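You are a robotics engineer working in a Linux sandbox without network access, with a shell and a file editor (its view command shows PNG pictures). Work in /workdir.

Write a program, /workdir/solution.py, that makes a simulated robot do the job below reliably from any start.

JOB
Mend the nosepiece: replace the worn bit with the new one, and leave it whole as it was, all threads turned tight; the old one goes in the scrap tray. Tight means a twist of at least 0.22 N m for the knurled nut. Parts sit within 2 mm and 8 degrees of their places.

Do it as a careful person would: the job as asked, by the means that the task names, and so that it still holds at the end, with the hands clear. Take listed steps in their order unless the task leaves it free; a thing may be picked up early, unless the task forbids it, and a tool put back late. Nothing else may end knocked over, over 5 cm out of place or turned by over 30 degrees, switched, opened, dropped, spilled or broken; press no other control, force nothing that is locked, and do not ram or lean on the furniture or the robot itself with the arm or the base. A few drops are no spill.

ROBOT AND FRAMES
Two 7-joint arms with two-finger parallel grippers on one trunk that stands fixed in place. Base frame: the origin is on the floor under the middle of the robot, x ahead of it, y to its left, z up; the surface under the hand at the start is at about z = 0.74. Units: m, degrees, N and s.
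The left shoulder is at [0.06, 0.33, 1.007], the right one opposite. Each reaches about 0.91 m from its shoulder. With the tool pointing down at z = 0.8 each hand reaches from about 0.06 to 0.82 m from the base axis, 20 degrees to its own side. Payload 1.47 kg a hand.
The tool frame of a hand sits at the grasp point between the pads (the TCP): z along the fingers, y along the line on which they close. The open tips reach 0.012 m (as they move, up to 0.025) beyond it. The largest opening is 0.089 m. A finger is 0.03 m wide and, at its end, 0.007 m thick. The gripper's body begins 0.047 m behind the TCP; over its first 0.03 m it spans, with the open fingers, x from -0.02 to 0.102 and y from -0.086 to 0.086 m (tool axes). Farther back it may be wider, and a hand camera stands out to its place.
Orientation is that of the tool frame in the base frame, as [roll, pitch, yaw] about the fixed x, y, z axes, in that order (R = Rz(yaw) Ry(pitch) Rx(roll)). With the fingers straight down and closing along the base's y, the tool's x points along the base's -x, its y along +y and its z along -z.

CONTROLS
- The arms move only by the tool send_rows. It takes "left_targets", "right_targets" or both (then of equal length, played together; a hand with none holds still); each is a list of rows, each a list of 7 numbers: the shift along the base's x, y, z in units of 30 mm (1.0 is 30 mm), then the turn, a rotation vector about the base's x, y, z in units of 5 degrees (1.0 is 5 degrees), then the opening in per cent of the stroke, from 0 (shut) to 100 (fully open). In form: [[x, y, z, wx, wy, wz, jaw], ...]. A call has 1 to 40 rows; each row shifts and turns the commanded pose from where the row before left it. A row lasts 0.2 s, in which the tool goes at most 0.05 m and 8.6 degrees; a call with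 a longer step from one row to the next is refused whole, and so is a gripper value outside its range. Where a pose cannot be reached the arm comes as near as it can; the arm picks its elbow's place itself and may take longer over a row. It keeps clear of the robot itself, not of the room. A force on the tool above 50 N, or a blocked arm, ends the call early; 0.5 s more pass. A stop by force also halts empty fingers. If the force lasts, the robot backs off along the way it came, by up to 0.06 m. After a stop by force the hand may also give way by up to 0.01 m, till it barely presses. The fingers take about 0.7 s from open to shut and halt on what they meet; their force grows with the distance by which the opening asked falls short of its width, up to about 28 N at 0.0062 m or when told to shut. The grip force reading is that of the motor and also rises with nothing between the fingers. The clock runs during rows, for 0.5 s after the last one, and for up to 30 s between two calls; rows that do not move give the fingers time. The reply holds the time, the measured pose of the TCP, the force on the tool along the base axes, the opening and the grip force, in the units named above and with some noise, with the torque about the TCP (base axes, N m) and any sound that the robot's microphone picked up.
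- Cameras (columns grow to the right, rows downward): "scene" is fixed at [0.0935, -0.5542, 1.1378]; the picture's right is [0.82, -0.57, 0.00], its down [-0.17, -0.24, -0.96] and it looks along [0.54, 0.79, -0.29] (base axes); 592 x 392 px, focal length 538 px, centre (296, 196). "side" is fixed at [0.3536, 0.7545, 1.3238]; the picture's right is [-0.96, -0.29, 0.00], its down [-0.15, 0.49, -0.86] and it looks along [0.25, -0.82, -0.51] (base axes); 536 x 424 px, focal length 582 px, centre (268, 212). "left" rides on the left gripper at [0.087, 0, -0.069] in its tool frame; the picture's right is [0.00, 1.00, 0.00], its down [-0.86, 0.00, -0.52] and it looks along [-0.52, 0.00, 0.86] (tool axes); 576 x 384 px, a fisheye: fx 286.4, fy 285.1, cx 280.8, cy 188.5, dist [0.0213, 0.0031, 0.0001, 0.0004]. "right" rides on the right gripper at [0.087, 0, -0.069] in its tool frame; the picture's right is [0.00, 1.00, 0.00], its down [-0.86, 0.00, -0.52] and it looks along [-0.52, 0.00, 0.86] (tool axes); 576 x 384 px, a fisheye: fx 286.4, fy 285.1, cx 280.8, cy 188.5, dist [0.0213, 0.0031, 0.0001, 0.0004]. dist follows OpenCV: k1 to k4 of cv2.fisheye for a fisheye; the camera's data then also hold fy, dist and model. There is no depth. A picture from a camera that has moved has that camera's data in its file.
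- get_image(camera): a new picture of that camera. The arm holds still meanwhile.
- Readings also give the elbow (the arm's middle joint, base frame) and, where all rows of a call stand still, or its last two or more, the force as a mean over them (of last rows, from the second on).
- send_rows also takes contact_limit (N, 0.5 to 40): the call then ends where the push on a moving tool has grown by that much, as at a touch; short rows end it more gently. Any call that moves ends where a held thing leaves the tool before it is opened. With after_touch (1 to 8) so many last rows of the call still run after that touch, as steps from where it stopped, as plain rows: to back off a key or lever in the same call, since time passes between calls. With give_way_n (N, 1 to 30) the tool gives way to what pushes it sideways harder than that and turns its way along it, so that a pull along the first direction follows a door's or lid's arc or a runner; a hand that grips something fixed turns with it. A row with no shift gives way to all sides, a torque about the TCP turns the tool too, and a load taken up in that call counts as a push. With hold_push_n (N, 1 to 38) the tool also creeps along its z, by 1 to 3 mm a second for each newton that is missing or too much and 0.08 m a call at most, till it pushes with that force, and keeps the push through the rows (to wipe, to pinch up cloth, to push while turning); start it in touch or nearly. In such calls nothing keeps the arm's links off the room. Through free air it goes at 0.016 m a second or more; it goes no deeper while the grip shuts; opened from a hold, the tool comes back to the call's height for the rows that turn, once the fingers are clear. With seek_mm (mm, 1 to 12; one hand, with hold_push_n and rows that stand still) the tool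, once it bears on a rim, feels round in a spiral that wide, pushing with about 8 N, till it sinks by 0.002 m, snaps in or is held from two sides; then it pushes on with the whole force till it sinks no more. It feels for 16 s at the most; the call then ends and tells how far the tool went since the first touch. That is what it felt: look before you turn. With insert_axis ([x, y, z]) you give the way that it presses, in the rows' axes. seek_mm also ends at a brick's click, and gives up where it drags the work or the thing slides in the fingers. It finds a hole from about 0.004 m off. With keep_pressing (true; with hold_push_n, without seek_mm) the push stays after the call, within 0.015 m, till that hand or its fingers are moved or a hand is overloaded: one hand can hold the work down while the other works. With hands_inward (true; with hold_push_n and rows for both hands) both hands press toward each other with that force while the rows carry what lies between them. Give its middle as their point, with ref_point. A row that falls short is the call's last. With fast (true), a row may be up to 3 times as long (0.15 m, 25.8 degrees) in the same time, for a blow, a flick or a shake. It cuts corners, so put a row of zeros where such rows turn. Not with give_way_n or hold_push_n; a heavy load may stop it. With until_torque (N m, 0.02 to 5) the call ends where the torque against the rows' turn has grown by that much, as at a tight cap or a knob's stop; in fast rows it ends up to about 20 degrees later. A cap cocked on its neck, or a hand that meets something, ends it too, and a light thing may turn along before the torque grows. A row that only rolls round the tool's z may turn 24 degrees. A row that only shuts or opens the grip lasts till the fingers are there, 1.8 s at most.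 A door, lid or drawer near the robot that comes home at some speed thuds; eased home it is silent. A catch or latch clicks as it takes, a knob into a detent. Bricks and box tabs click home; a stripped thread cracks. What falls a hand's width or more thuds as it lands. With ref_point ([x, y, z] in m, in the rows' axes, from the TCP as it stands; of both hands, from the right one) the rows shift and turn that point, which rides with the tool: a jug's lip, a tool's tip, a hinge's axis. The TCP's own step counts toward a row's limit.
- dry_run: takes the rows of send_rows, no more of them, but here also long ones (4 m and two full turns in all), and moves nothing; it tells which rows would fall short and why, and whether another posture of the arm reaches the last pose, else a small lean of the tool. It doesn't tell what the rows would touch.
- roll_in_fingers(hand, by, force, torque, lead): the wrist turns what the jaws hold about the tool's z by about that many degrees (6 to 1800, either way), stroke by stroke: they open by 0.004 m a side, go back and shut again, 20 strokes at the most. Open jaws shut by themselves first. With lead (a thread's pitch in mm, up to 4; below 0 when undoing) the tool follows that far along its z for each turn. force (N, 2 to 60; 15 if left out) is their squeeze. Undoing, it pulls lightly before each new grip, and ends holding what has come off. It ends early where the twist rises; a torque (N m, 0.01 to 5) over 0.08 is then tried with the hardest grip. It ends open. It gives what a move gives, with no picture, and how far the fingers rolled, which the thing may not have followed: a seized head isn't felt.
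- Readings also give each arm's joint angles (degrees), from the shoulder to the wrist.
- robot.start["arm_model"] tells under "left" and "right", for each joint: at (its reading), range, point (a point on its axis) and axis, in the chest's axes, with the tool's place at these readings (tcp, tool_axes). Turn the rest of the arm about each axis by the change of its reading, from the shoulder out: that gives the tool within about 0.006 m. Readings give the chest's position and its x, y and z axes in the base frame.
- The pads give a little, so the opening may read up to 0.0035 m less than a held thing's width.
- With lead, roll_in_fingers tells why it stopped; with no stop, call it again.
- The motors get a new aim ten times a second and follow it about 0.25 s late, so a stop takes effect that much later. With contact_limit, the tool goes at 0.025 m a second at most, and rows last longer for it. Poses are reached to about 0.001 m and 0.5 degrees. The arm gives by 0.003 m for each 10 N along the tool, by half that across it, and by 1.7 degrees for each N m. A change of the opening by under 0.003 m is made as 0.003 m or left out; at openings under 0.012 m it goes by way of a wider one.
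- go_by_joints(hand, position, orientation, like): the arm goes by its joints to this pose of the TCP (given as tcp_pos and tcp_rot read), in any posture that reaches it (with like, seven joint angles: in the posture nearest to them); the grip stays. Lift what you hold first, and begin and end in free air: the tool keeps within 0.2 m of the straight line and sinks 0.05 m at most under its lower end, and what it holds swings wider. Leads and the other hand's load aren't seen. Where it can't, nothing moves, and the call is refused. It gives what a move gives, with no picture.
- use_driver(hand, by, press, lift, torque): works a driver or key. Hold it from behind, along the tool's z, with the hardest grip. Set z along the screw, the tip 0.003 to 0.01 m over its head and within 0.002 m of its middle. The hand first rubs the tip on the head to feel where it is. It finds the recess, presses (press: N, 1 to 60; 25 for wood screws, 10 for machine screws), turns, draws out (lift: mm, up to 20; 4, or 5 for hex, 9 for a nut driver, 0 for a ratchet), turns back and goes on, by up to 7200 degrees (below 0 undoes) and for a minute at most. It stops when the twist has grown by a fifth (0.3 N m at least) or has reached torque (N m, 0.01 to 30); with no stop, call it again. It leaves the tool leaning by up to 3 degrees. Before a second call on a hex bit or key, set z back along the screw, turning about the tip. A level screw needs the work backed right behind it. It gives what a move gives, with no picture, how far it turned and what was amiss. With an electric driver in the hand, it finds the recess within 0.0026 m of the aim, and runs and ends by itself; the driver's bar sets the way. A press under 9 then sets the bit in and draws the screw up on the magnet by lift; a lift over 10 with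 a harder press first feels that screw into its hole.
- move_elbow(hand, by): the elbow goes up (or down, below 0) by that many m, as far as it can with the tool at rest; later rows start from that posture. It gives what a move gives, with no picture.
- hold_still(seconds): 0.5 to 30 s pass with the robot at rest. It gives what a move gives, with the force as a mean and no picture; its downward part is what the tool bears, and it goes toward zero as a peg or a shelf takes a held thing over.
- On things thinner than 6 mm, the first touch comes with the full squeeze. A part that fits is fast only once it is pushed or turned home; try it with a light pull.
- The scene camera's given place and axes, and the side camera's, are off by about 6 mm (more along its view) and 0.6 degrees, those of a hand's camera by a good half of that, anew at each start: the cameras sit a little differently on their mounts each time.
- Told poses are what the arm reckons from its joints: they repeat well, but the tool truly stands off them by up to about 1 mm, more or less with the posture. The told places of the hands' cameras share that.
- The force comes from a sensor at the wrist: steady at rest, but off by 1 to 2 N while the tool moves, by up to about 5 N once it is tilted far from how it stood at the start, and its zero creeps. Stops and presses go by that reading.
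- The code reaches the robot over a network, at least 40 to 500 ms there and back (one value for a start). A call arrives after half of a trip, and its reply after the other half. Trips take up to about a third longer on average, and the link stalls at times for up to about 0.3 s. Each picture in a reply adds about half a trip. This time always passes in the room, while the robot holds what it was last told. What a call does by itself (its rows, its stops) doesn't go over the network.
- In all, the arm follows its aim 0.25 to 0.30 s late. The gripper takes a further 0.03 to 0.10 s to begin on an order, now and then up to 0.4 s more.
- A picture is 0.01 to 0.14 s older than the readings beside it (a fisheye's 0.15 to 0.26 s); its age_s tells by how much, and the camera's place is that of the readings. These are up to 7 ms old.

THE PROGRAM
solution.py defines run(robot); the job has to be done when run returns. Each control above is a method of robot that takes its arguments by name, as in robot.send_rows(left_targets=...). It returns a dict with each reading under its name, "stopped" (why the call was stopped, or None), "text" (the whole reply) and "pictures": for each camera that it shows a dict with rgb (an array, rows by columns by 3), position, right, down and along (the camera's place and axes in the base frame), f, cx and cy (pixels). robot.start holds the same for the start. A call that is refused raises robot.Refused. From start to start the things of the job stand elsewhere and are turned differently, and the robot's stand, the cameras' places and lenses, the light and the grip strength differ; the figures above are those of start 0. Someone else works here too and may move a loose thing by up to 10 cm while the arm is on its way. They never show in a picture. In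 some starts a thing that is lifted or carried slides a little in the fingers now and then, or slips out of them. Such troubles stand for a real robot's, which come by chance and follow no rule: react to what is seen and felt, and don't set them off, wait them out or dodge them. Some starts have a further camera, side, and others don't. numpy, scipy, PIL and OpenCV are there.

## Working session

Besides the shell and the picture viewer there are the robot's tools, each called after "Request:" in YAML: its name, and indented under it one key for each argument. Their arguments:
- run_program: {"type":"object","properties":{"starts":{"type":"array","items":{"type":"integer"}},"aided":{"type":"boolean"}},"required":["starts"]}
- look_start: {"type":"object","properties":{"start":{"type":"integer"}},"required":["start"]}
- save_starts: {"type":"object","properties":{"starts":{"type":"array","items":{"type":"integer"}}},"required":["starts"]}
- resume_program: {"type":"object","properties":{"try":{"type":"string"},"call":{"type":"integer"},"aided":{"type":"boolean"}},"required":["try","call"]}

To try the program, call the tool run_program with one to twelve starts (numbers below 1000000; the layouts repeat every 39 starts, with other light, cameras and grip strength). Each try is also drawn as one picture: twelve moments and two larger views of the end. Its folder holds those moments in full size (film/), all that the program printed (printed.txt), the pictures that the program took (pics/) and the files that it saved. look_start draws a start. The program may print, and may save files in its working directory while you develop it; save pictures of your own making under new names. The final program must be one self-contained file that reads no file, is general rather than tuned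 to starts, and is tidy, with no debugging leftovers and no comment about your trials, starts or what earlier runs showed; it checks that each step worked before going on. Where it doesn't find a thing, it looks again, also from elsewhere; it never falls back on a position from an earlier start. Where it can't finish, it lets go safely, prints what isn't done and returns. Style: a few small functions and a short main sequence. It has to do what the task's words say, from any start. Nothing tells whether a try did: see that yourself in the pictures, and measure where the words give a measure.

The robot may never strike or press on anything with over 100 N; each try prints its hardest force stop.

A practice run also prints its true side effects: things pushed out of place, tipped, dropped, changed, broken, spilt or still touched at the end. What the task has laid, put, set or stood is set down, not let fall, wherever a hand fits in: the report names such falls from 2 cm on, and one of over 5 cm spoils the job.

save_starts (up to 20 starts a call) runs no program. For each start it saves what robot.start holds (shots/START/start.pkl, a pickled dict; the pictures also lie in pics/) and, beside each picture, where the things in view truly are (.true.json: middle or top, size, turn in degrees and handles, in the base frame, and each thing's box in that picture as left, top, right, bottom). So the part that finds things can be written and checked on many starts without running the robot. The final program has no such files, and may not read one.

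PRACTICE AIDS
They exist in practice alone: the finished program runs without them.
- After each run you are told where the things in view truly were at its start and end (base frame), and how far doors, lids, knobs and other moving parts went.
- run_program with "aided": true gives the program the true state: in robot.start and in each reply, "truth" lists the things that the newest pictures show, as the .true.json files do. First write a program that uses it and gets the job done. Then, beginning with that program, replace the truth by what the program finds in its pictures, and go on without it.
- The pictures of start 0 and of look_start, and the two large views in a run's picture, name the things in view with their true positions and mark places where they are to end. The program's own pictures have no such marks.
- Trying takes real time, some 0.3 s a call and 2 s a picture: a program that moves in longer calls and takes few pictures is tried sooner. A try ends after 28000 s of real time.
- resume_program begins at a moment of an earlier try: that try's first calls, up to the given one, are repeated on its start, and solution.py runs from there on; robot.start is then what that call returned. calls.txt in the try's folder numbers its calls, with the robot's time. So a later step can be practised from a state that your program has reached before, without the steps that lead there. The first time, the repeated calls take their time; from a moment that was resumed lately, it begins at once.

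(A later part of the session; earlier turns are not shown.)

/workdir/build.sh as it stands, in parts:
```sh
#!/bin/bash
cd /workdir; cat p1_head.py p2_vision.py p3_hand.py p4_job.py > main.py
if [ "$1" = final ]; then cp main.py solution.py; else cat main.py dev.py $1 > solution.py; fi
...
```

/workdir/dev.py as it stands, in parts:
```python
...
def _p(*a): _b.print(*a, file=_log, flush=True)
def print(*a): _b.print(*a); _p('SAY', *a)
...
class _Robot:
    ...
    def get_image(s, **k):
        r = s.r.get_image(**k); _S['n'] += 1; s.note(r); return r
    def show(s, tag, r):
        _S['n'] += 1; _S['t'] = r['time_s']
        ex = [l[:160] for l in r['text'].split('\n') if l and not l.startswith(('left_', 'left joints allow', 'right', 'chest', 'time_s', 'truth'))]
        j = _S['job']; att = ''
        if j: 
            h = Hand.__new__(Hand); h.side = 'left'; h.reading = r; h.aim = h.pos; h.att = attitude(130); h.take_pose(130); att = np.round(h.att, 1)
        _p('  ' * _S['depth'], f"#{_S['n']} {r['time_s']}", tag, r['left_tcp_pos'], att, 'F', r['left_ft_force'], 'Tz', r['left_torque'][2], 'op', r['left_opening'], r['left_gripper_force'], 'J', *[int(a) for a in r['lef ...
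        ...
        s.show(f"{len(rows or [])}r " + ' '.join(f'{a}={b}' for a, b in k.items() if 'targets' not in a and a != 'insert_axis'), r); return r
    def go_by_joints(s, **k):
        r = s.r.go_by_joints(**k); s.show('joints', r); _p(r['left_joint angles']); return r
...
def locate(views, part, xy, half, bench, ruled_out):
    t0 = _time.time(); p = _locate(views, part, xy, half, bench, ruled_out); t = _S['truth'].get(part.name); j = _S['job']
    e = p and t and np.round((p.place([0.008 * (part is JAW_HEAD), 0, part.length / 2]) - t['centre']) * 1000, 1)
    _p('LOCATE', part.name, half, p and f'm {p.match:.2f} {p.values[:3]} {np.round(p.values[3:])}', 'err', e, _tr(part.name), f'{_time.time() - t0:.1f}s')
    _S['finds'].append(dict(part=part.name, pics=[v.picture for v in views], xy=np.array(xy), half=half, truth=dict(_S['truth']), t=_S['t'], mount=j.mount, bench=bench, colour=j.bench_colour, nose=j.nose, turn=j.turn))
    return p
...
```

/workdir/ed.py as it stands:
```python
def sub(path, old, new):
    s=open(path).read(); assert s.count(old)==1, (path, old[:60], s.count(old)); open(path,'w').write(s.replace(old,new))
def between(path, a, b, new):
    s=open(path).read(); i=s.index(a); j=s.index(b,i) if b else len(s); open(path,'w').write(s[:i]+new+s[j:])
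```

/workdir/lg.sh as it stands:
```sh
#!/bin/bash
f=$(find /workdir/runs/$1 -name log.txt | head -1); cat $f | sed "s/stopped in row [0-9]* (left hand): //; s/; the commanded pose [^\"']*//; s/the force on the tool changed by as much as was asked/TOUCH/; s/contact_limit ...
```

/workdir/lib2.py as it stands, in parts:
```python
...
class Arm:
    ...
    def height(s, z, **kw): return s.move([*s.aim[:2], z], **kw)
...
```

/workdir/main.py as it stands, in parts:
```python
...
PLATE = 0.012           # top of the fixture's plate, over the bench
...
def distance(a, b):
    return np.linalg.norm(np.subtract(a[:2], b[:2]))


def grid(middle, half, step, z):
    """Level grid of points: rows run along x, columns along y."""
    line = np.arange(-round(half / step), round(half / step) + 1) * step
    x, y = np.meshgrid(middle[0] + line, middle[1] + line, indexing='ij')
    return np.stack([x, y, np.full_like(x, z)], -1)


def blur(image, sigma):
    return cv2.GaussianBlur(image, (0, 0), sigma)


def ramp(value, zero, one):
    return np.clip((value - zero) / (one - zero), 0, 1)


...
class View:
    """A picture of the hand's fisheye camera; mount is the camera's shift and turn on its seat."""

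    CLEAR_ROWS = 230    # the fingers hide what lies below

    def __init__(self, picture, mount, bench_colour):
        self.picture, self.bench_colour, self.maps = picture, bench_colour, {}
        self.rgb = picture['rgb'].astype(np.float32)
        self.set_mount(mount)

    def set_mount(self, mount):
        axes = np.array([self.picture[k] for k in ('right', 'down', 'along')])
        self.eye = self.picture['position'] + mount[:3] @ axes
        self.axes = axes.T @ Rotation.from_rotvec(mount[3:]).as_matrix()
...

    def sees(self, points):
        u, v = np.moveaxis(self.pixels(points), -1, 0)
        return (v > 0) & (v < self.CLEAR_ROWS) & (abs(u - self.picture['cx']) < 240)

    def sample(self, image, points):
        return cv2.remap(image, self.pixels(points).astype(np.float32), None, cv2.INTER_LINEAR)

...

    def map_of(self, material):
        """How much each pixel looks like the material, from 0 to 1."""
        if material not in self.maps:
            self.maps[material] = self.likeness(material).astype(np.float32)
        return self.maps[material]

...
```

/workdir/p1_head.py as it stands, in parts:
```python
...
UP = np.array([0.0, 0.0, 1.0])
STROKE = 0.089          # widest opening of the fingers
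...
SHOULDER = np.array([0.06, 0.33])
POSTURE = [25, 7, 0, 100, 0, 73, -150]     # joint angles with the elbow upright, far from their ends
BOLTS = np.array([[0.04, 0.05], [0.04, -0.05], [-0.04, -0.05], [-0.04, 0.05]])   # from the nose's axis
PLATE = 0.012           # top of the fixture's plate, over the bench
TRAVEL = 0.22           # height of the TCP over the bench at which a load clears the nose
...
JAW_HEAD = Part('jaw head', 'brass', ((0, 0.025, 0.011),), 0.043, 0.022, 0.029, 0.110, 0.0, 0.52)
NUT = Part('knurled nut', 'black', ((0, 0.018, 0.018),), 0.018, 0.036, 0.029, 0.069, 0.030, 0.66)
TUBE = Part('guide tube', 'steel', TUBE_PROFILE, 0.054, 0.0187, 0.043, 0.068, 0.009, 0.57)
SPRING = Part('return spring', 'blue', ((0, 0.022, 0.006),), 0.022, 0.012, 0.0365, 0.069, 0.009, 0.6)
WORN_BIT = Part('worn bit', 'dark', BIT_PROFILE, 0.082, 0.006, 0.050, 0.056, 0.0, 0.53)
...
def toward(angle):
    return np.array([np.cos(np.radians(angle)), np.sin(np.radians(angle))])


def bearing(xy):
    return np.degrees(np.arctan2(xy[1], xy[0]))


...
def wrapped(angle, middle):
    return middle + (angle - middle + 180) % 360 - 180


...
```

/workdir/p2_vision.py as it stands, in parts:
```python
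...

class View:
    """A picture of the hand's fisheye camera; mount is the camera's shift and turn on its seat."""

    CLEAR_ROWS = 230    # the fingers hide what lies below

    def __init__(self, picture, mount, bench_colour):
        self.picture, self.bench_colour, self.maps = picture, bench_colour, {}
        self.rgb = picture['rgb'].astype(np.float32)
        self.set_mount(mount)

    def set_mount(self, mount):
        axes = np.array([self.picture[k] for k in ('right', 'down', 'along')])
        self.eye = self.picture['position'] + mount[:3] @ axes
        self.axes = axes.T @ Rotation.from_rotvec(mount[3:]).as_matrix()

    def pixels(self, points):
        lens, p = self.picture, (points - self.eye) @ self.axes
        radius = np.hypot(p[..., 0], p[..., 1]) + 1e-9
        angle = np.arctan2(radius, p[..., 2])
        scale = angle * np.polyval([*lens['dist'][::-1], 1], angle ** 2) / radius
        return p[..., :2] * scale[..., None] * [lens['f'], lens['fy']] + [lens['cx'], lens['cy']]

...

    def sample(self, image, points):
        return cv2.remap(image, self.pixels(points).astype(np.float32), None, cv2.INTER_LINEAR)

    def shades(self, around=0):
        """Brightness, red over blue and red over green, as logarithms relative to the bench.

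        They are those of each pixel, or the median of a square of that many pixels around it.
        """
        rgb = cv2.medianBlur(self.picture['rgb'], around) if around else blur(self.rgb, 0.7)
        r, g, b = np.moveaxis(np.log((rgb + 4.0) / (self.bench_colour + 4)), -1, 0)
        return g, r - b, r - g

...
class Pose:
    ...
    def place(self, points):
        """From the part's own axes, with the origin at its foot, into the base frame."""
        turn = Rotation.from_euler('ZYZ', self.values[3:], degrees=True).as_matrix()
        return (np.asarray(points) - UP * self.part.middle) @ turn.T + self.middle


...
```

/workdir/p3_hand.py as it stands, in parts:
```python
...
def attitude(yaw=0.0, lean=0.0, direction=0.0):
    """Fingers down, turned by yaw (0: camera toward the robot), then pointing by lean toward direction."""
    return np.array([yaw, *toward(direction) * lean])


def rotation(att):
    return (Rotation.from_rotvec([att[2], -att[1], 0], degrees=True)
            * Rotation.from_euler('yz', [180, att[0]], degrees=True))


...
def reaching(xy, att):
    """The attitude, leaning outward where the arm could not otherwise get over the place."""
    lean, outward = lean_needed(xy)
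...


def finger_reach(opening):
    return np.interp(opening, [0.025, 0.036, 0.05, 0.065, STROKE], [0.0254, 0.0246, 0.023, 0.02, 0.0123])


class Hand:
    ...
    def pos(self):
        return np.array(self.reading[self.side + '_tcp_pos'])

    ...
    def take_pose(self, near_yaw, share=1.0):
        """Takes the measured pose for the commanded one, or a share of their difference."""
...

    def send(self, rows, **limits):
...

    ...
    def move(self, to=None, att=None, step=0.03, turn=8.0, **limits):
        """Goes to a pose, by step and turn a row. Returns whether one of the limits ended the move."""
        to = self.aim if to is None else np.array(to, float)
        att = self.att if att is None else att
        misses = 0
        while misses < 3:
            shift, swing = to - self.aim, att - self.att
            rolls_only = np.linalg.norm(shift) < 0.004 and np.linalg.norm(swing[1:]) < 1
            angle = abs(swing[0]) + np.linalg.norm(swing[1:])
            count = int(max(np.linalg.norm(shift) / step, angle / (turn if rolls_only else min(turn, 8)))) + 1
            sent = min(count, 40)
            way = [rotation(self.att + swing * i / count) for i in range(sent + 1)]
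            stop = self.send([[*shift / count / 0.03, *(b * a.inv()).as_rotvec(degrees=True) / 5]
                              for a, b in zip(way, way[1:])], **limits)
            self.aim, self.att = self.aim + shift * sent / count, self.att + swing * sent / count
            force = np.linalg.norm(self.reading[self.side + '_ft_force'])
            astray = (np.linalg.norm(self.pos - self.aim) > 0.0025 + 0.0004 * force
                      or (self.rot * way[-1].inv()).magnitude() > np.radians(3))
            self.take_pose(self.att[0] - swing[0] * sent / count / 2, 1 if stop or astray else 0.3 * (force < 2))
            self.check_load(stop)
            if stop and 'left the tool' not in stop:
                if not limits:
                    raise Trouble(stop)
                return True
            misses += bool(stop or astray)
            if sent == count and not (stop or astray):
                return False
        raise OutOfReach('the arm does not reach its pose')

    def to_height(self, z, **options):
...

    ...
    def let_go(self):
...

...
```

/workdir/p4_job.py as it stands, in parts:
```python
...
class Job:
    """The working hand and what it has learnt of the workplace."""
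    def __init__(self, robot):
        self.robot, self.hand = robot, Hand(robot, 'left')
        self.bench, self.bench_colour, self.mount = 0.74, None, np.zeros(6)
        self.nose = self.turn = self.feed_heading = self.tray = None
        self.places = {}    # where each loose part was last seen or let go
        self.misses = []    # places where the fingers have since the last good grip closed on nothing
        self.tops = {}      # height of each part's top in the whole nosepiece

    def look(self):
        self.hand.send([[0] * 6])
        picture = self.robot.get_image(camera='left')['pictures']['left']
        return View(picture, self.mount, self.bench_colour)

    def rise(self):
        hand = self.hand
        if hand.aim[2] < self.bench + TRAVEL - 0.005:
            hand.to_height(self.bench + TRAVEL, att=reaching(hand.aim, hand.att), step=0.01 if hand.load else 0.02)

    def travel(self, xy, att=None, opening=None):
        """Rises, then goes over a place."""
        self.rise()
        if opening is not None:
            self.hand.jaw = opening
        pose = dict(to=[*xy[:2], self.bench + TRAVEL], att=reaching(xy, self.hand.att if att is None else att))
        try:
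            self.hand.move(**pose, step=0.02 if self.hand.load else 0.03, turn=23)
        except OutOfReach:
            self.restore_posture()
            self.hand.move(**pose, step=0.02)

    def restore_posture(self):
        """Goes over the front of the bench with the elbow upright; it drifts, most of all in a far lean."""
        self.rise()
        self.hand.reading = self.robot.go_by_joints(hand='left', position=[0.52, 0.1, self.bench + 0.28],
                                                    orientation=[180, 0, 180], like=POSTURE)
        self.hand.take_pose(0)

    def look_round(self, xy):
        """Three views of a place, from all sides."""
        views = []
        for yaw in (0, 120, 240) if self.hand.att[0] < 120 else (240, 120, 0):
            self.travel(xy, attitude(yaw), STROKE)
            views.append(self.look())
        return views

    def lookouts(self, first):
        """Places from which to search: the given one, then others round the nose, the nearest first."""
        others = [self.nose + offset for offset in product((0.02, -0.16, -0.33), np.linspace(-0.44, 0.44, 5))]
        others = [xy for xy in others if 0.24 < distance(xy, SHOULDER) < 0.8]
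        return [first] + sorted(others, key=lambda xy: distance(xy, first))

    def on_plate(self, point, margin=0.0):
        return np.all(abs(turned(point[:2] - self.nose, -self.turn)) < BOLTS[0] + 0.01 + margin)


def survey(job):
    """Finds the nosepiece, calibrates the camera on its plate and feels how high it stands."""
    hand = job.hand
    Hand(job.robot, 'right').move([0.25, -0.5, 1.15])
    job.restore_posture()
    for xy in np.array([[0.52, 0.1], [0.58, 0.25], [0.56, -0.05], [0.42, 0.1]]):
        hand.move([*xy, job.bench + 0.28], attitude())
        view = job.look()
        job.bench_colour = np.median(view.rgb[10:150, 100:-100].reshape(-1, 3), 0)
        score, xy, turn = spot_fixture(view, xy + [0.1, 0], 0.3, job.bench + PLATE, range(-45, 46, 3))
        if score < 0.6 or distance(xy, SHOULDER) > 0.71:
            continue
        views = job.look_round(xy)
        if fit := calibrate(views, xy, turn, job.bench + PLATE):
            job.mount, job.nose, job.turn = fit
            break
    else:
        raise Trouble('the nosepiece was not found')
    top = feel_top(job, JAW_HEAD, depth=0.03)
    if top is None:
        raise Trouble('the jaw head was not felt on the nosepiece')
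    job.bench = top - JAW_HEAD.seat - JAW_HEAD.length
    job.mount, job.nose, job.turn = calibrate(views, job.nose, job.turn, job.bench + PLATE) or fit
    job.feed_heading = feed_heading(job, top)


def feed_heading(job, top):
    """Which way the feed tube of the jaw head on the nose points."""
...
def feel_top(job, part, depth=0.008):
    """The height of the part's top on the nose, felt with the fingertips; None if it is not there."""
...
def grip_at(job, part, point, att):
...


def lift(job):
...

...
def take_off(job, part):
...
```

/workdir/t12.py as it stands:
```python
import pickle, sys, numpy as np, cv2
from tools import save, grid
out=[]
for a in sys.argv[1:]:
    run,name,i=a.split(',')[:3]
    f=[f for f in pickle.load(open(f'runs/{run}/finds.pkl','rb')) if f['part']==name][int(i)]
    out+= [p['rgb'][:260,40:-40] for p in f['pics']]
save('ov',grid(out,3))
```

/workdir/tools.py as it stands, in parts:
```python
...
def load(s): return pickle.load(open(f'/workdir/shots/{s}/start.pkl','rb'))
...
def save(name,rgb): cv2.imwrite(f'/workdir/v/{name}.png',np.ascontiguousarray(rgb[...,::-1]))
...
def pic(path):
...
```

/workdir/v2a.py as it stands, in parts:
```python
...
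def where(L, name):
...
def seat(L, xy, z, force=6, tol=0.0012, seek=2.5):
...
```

```bash
cd /workdir && ./lg.sh 033_start6 | sed -n '/INJECT new bit 10 14/,/put_on return/p' | grep -A0 -E 'come_down|close_on|TOUCH|op 0.0[0-9]* 2[0-9]|SAY' | sed -E 's/Tz [-0-9.]* //; s/ J [-0-9 ]*//' | tr -s ' ' | cut -c1-130 | head -40; python3 t12.py "033_start6,new bit,2" "033_start6,worn bit,3" "033_start1,worn bit,1" "033_start16,guide tube,0"
```

```text
 #906 1423.4 14r [0.6408, 0.0433, 0.9498] [153.9 27.1 -13.1] F [0.1, 0.8, -0.6] op 0.0 23.0['heard: thud']
--
SAY Trying again: the new bit slipped.
 #907 1424.4 1r [0.6408, 0.0433, 0.9498] [153.9 27.1 -13.1] F [0.2, 1.0, -0.6] op 0.0 22.9
--
 #911 1432.1 5r [0.6345, 0.1559, 0.9595] [0.2 0.1 0.2] F [0.1, 0.3, -0.5] op 0.0 22.8
 #912 1433.1 1r [0.6342, 0.1556, 0.96] [0.2 0.2 0.2] F [0.1, 0.4, -0.3] op 0.0 22.8
 #913 1438.2 22r cl=2.5 [0.6337, 0.1552, 0.8933] [0.2 0.2 0.2] F [-0.1, 0.4, -0.4] op 0.0 21.9
--
 #914 1439.8 4r [0.6339, 0.1552, 0.9591] [0.2 0.2 0.2] F [0.2, 0.3, -0.7] op 0.0 22.8
--
 > come_down [0.6477 0.0004 0.7728] [0. 0. 0.] 0.021908846518073254 0.0059499999999999996
--
 #936 1468.2 25r cl=3 [0.648, 0.0003, 0.7844] [ 0.1 -0.1 -0. ] F [0.2, 0.5, 0.3] op 0.0212 0.0["TOUCH's line, as far along as the 
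--
 < come_down False 
--
 > come_down [ 0.6554 -0.0055 0.7728] [105. 0. -0.] 0.08845019477353708 0.0059499999999999996
--
 < come_down True 
 > close_on new bit
 #943 1485.8 1r [0.6551, -0.0059, 0.7617] [104.8 0.2 -0.1] F [-0.1, -0.6, 2.3] op 0.0615 27.9
 < close_on True 
 #944 1488.0 7r [0.6548, -0.0057, 0.785] [104.9 0.2 -0. ] F [0.0, 0.2, -0.9] op 0.0611 26.4
 #945 1492.5 18r [0.6548, -0.0052, 0.9598] [104.8 -0.1 0.1] F [-0.2, 0.1, -1.0] op 0.0611 26.6
--
 #946 1496.8 17r [0.4139, 0.2057, 0.959] [104.9 -0.1 0.1] F [0.3, 0.3, -0.9] op 0.0611 26.5
 #947 1497.8 1r [0.4141, 0.2055, 0.9589] [104.8 -0.1 0.1] F [0.0, 0.3, -1.1] op 0.0611 26.0
--
 #949 1499.1 1r [0.4132, 0.205, 0.9597] [104.8 -0.1 0.1] F [-0.2, 0.3, -1.3] op 0.0611 26.7
 #950 1500.9 5r [0.4128, 0.2057, 0.8662] [104.9 -0.1 0.1] F [-0.1, 0.2, -1.0] op 0.0611 26.0
--
 #951 1506.4 39r [0.4134, 0.205, 0.8215] [104.9 -0.1 0.2] F [-0.5, 0.4, -0.2] op 0.0 21.7['heard: thud']
--
SAY Trying again: the new bit slipped.
 #952 1507.4 1r [0.4134, 0.205, 0.8215] [104.9 -0.1 0.2] F [-0.4, 0.5, 0.0] op 0.0 22.0
--
 #956 1515.6 5r [0.6331, 0.1548, 0.96] [-0.1 -0.2 0. ] F [0.0, 0.1, -0.4] op 0.0 22.6
 #957 1516.6 1r [0.6329, 0.1546, 0.9605] [-0.1 -0.1 0. ] F [-0.1, 0.2, -0.6] op 0.0 23.1
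 #958 1521.7 22r cl=2.5 [0.6335, 0.1542, 0.894] [-0.1 -0.1 0. ] F [-0.4, 0.3, -0.2] op 0.0 22.9
```

View /workdir/v/ov.png

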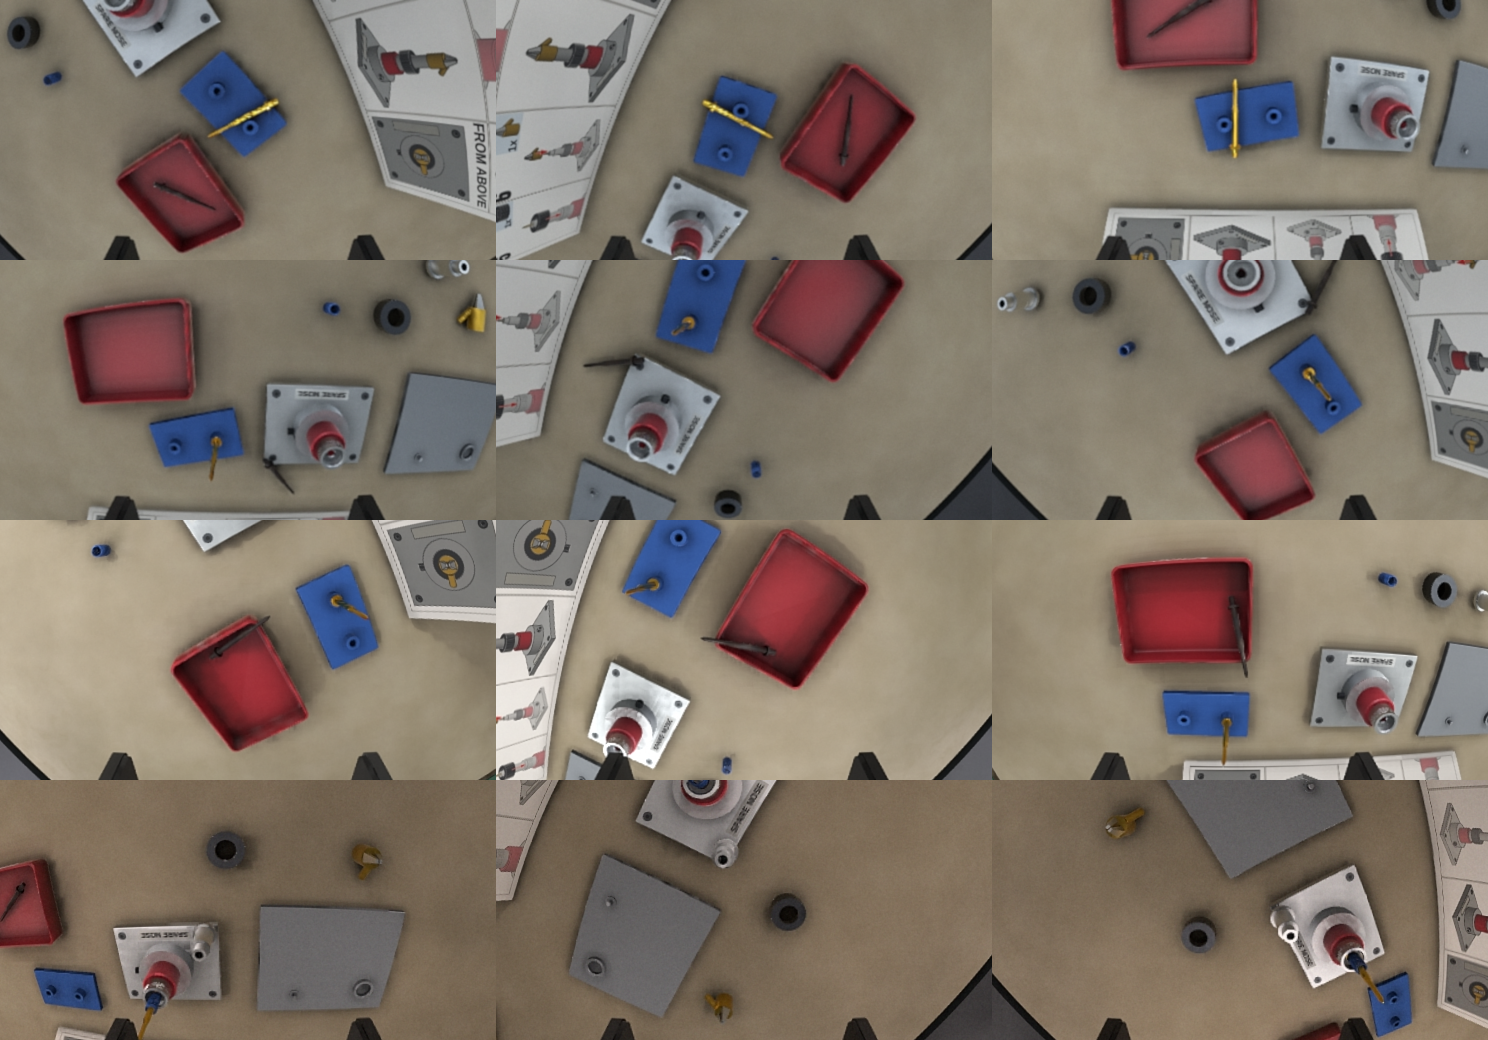

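```bash
cd /workdir && python3 - <<'E'
from ed import *
sub('p2_vision.py','''    """A picture of the hand's fisheye camera; mount is the camera's shift and turn on its seat."""
''','''    """A picture of the hand's fisheye camera; mount is the camera's shift and turn on its seat.

    Earlier views, from before any part was loose, tell the parts from the furnishings of the bench.
    """
''')
sub('p2_vision.py','''    def __init__(self, picture, mount, bench_colour):
        self.picture, self.bench_colour, self.maps = picture, bench_colour, {}
''','''    def __init__(self, picture, mount, bench, bench_colour, earlier):
        self.picture, self.bench, self.bench_colour, self.earlier, self.maps = picture, bench, bench_colour, earlier, {}
''')
sub('p2_vision.py','''    def sees(self, points):''','''    def level(self, z):
        """Where the ray of each pixel comes down to a height."""
        lens, (row, column) = self.picture, np.indices(self.rgb.shape[:2])
        p = np.stack([(column - lens['cx']) / lens['f'], (row - lens['cy']) / lens['fy']], -1)
        angle = radius = np.linalg.norm(p, axis=-1, keepdims=True) + 1e-9
        for _ in range(3):
            angle = radius / np.polyval([*lens['dist'][::-1], 1], angle ** 2)
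        rays = np.concatenate([p / radius * np.sin(angle), np.cos(angle)], -1) @ self.axes.T
        return self.eye + rays * (z - self.eye[2]) / np.minimum(rays[..., 2:], -0.01)

    def sees(self, points):''')
sub('p2_vision.py','''    def map_of(self, material):''','''    def novelty(self):
        """How much each pixel differs from the nearest earlier view that shows its place; -1 where none does."""
        now, result = np.log(blur(self.rgb, 1) + 8), np.full(self.rgb.shape[:2], -1.0, np.float32)
        levels = [self.level(self.bench + height) for height in (0, PLATE, 0.028)]
        for view in sorted(self.earlier, key=lambda view: distance(view.eye, self.eye))[:4]:
            wanted = view.sees(levels[0]) & (result < 0)
            if wanted.sum() > 500:
                then = np.array([view.sample(np.log(blur(view.rgb, 1) + 8), points) for points in levels])
                then += np.median((now - then[0])[wanted], 0)
                low, high = cv2.erode(then.min(0), None), cv2.dilate(then.max(0), None)
                result[wanted] = ramp(np.maximum(now - high, low - now).max(-1), 0.04, 0.12)[wanted]
        return result

    def map_of(self, material):''')
E
cat p1_head.py p2_vision.py p3_hand.py p4_job.py > main.py
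cat > data3.py <<'E'
import pickle, glob, numpy as np, json, cv2
import main as M
from tools import pic
P={p.name:p for p in (M.JAW_HEAD,M.NUT,M.TUBE,M.SPRING,M.WORN_BIT,M.NEW_BIT)}
_c={}
def finds(run):
    if run not in _c: _c[run]=pickle.load(open(f'runs/{run}/finds.pkl','rb'))
    return _c[run]
def views(run,f):
    if 'earlier' in f: ps=f['earlier']
    else:
        ps=[pic(p) for p in sorted(glob.glob(f'runs/{run}/pics/*_left.png'))[1:8]]; ps=ps[:1]+ps[4:]
        for p in ps:
            for k in ('position','right','down','along'): p[k]=np.array(p[k])
    e=[M.View(p,f['mount'],f['bench'],f['colour'],[]) for p in ps]
    return [M.View(p,f['mount'],f['bench'],f['colour'],e) for p in f['pics']]
def get(a):
    run,name,i=a.split(',')[:3]; f=[f for f in finds(run) if f['part']==name][int(i)]
    return f,views(run,f),P[name]
E
cat > t16.py <<'E'
import sys,time; from data3 import *; from tools import save,grid
out=[]
for a in sys.argv[1:]:
    f,vs,part=get(a); t=time.time()
    for v in vs:
        n=v.novelty(); im=np.dstack([np.where(n<0,0.3,n),np.clip(n,0,1),np.clip(n,0,1)])*255
        out.append(im.astype(np.uint8)[:260,40:-40])
    print(time.time()-t)
save('ov',grid(out,3))
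E
python3 t16.py "033_start6,new bit,2" "033_start6,worn bit,3" "033_start1,worn bit,1" "033_start16,guide tube,0"
```

```text
1.010774850845337
0.9461748600006104
0.9102580547332764
0.9948892593383789
```

View /workdir/v/ov.png

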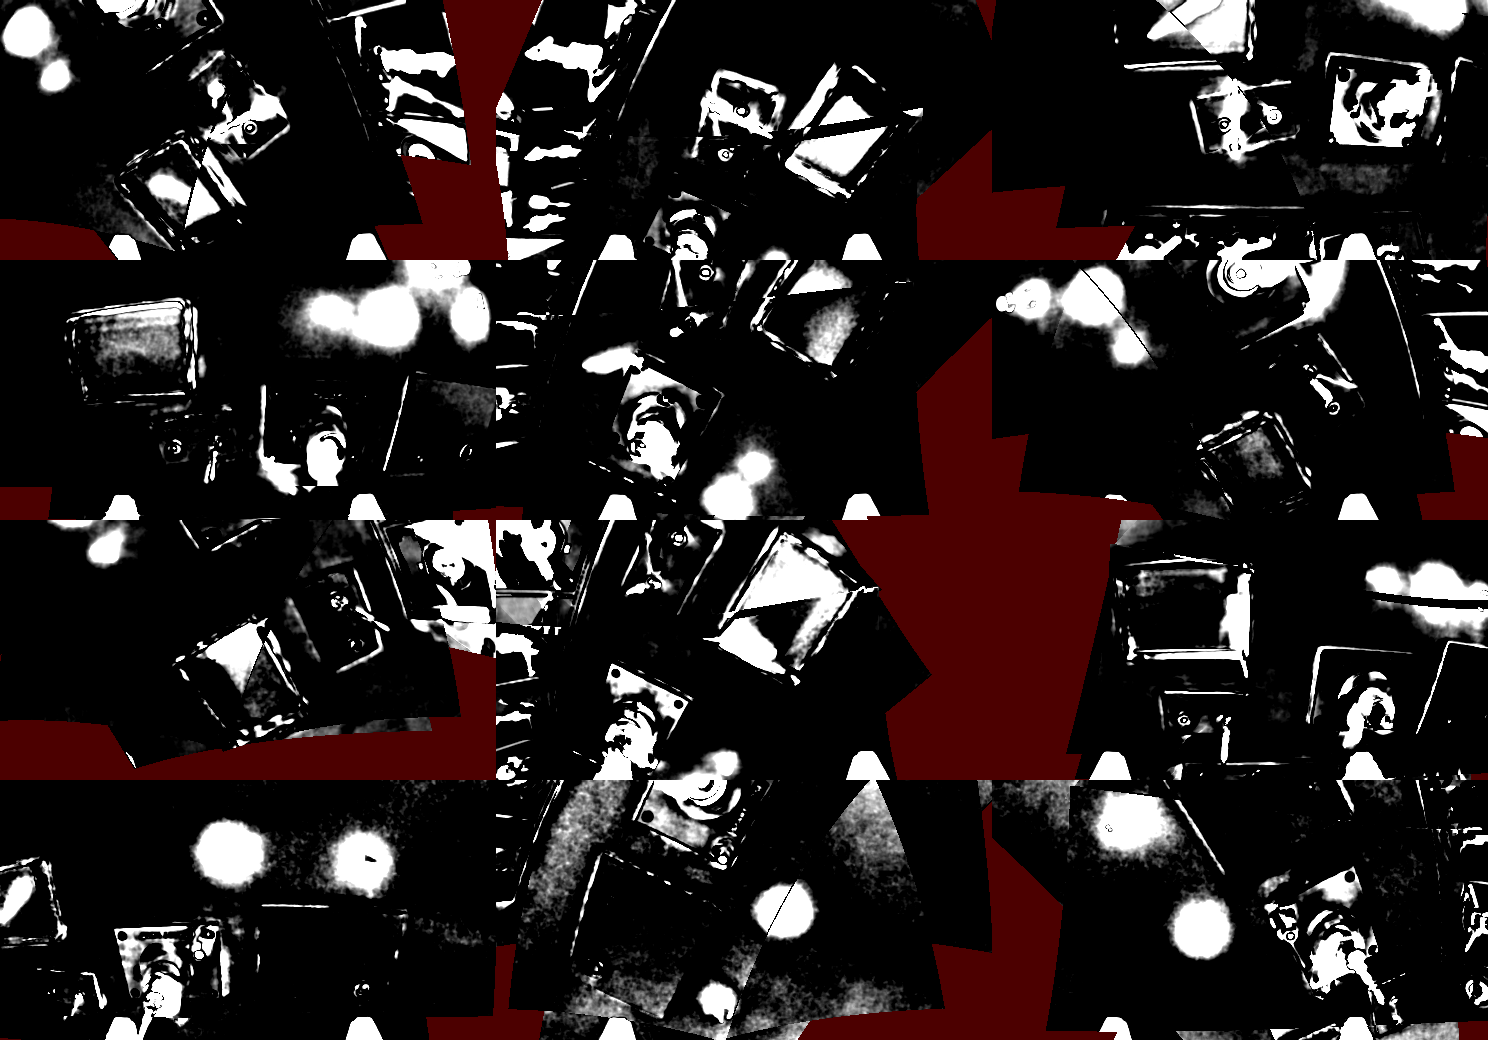

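```bash
cd /workdir && python3 - <<'E'
from ed import *
between('p2_vision.py','class View:','    def set_mount','''class View:
    """A picture of the hand's fisheye camera, read with what is known of the workplace.

    A view from the same pose before any part was loose tells the parts from the things that belong there.
    """

    CLEAR_ROWS = 230    # the fingers hide what lies below

    def __init__(self, picture, job, before=None):
        self.picture, self.job, self.before, self.maps = picture, job, before, {}
        self.rgb = picture['rgb'].astype(np.float32)
        self.set_mount(job.mount)

''')
sub('p2_vision.py','''    def set_mount(self, mount):
''','''    def set_mount(self, mount):
        """Takes in the camera's shift and turn on its seat."""
''')
sub('p2_vision.py',"(self.bench_colour + 4)","(self.job.bench_colour + 4)")
between('p2_vision.py','    def sees(self','    def sample','''    def sees(self, points):
        u, v = np.moveaxis(self.pixels(points), -1, 0)
        return (v > 0) & (v < self.CLEAR_ROWS) & (abs(u - self.picture['cx']) < 240) & ~self.behind_nose(points)

    def behind_nose(self, points):
        if self.job.nose is None:
            return np.False_
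        sight, off = self.eye - points, self.job.nose - points[..., :2]
        share = np.clip((off * sight[..., :2]).sum(-1) / ((sight[..., :2] ** 2).sum(-1) + 1e-9), 0, 1)
        gap = np.linalg.norm(off - share[..., None] * sight[..., :2], axis=-1)
        return (gap < 0.017) & (points[..., 2] + share * sight[..., 2] < self.job.bench + 0.1)

''')
between('p2_vision.py','    def novelty(self','    def map_of','''    def change(self):
        """The colours as logarithms relative to those of the view before."""
        then = self.before.sample(self.before.rgb, self.level(self.job.bench + PLATE / 2))
        return np.log((blur(self.rgb, 1) + 8) / (blur(then, 1) + 8))

''')
sub('p3_hand.py','''            rolls_only = np.linalg.norm(shift) < 0.004 and np.linalg.norm(swing[1:]) < 1
            angle = abs(swing[0]) + np.linalg.norm(swing[1:])
            count = int(max(np.linalg.norm(shift) / step, angle / (turn if rolls_only else min(turn, 8)))) + 1
''','''            length, roll, tilt = np.linalg.norm(shift), abs(swing[0]), np.linalg.norm(swing[1:])
            as_roll = max(roll / turn, length / 0.0005, tilt / 0.15)    # rows that only roll may turn farther
            count = int(min(as_roll, max(length / step, (roll + tilt) / min(turn, 8)))) + 1
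''')
sub('p3_hand.py','''def finger_reach''','''def middle_yaw(xy):
    """The yaw in the middle of the wrist's range, which spans 350 degrees, when the hand is over a place."""
    return bearing(np.subtract(xy[:2], SHOULDER)) + 176


def finger_reach''')
sub('p4_job.py','''        self.places = {} ''','''        self.stations = {}  # views of the crowded part of the bench before any part was loose, by their place
        self.places = {} ''')
between('p4_job.py','    def look(self)','    def rise','''    def look(self, before=None):
        self.hand.send([[0] * 6])
        return View(self.robot.get_image(camera='left')['pictures']['left'], self, before)

''')
between('p4_job.py','    def travel(self','    def on_plate','''    def travel(self, xy, att=None, opening=None):
        """Rises, then goes over a place. Without an attitude the hand turns no more than its wrist needs."""
        self.rise()
        if opening is not None:
            self.hand.jaw = opening
        if att is None:
            att = np.r_[np.clip(self.hand.att[0], middle_yaw(xy) - 160, middle_yaw(xy) + 160), self.hand.att[1:]]
        pose = dict(to=[*xy[:2], self.bench + TRAVEL], att=reaching(xy, att))
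        try:
            self.hand.move(**pose, step=0.02 if self.hand.load else 0.03, turn=23)
        except OutOfReach:
            self.restore_posture()
            self.hand.move(**pose, step=0.02)

    def restore_posture(self):
        """Goes over the front of the bench with the elbow upright; it drifts, most of all in a far lean."""
        hand, home = self.hand, [0.52, 0.1, self.bench + 0.28]
        with suppress(OutOfReach):
            self.rise()
        for _ in range(3):
            try:
                hand.reading = self.robot.go_by_joints(hand='left', position=home, orientation=[180, 0, 180],
                                                       like=POSTURE)
                return hand.take_pose(0)
            except self.robot.Refused:
                with suppress(OutOfReach):
                    hand.move(home, attitude(middle_yaw(home)), step=0.02)
                hand.reading = self.robot.move_elbow(hand='left', by=0.2)

    def look_round(self, xy):
        """Three views of a place, from all sides."""
        views, before = [None] * 3, self.stations.get(tuple(xy), [None] * 3)
        for i in (0, 1, 2) if self.hand.att[0] < middle_yaw(xy) else (2, 1, 0):
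            self.travel(xy, attitude(middle_yaw(xy) + 120 * (i - 1)), STROKE)
            views[i] = self.look(before[i])
        return views

    def crowded(self, point):
        return any(distance(point, xy) < 0.115 for xy in self.stations)

    def lookouts(self, first):
        """Places from which to search: the given one, then others round the nose, the nearest first."""
        others = [self.nose + offset for offset in product((0.02, -0.16, -0.33), np.linspace(-0.44, 0.44, 5))]
        others = [xy for xy in others if 0.24 < distance(xy, SHOULDER) < 0.8 and not self.crowded(xy)]
        return [first] + sorted(others + [np.array(xy) for xy in self.stations], key=lambda xy: distance(xy, first))

''')
sub('p4_job.py','''    job.feed_heading = feed_heading(job, top)
''','''    job.feed_heading = feed_heading(job, top)
    for offset in STATIONS:
        job.stations[tuple(job.nose + offset)] = job.look_round(job.nose + offset)
''')
sub('p1_head.py','''PLATE = 0.012 ''','''STATIONS = np.array([[0, 0], [0.01, 0.19], [-0.03, -0.17]])     # over the fixture, the board and the tray
PLATE = 0.012 ''')
sub('dev.py',"mount=j.mount,","mount=j.mount, before=[v.before and v.before.picture for v in views],")
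sub('dev.py',"    def go_by_joints(s, **k):","    def move_elbow(s, **k):\n        r = s.r.move_elbow(**k); s.show('elbow', r); return r\n    def go_by_joints(s, **k):")
E
cat > s_exp.py <<'E'

def _drop_somewhere(job):
    hand, part = job.hand, job.hand.load
    lean, d = 0, 0
    if part is TUBE:
        a = _rng.uniform(0, 360); xy = job.nose + toward(a) * 0.04 * [1, 1.15]; lean = _rng.choice([0, 30, 40, 40]); d = a + _rng.choice([90, -90, 30, -30]); h = 0.016
    else:
        xy = job.nose + [_rng.uniform(-0.07, 0.07), _rng.uniform(-0.2, 0.2) * _rng.choice([1, 0.4])]; h = 0.07; a = bearing(xy - job.nose)
        if distance(xy, job.nose) < 0.04: xy = job.nose + toward(a) * 0.04
    att = attitude(wrapped(a + 180, middle_yaw(xy)), lean, d)
    if lean: xy = xy - toward(d) * 0.035
    job.travel(xy, att)
    hand.to_height(job.bench + part.hold + h, step=0.004, contact_limit=2)
    job.places[part] = hand.pos[:2]; hand.let_go(); job.restore_posture()
    for s in sorted(job.stations, key=lambda s: distance(s, xy))[:2 if part is not TUBE else 1]:
        s = np.array(s); views = job.look_round(s)
        _S['finds'].append(dict(part=part.name, pics=[v.picture for v in views], before=[v.before.picture for v in views], xy=s, half=0.15, truth=dict(_S['truth']), t=_S['t'], mount=job.mount, bench=job.bench, colour=job.bench_colour, nose=job.nose, turn=job.turn))
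def _run(robot):
    global park
    job = Job(robot); survey(job); _park = park
    for part in (JAW_HEAD, NUT, TUBE, SPRING):
        park = _park if part is JAW_HEAD else _drop_somewhere
        take_off(job, part)
    top = feel_top(job, WORN_BIT); att = attitude(0, 45, 0)
    if grip_at(job, WORN_BIT, np.r_[job.nose, top - 0.04] - rotation(att).apply(UP) * 0.016, att):
        lift(job); _drop_somewhere(job)
_run0 = _run
def _run(robot):
    try: _run0(robot)
    except Trouble as e: _p('SAY', e)
E
./build.sh s_exp.py
```

```text
[1.80000000e+02 1.27222187e-14 1.80000000e+02] [[-0.81 -0.47  0.34]
 [-0.5   0.87  0.  ]
 [-0.3  -0.17 -0.94]]
1149 main.py
```

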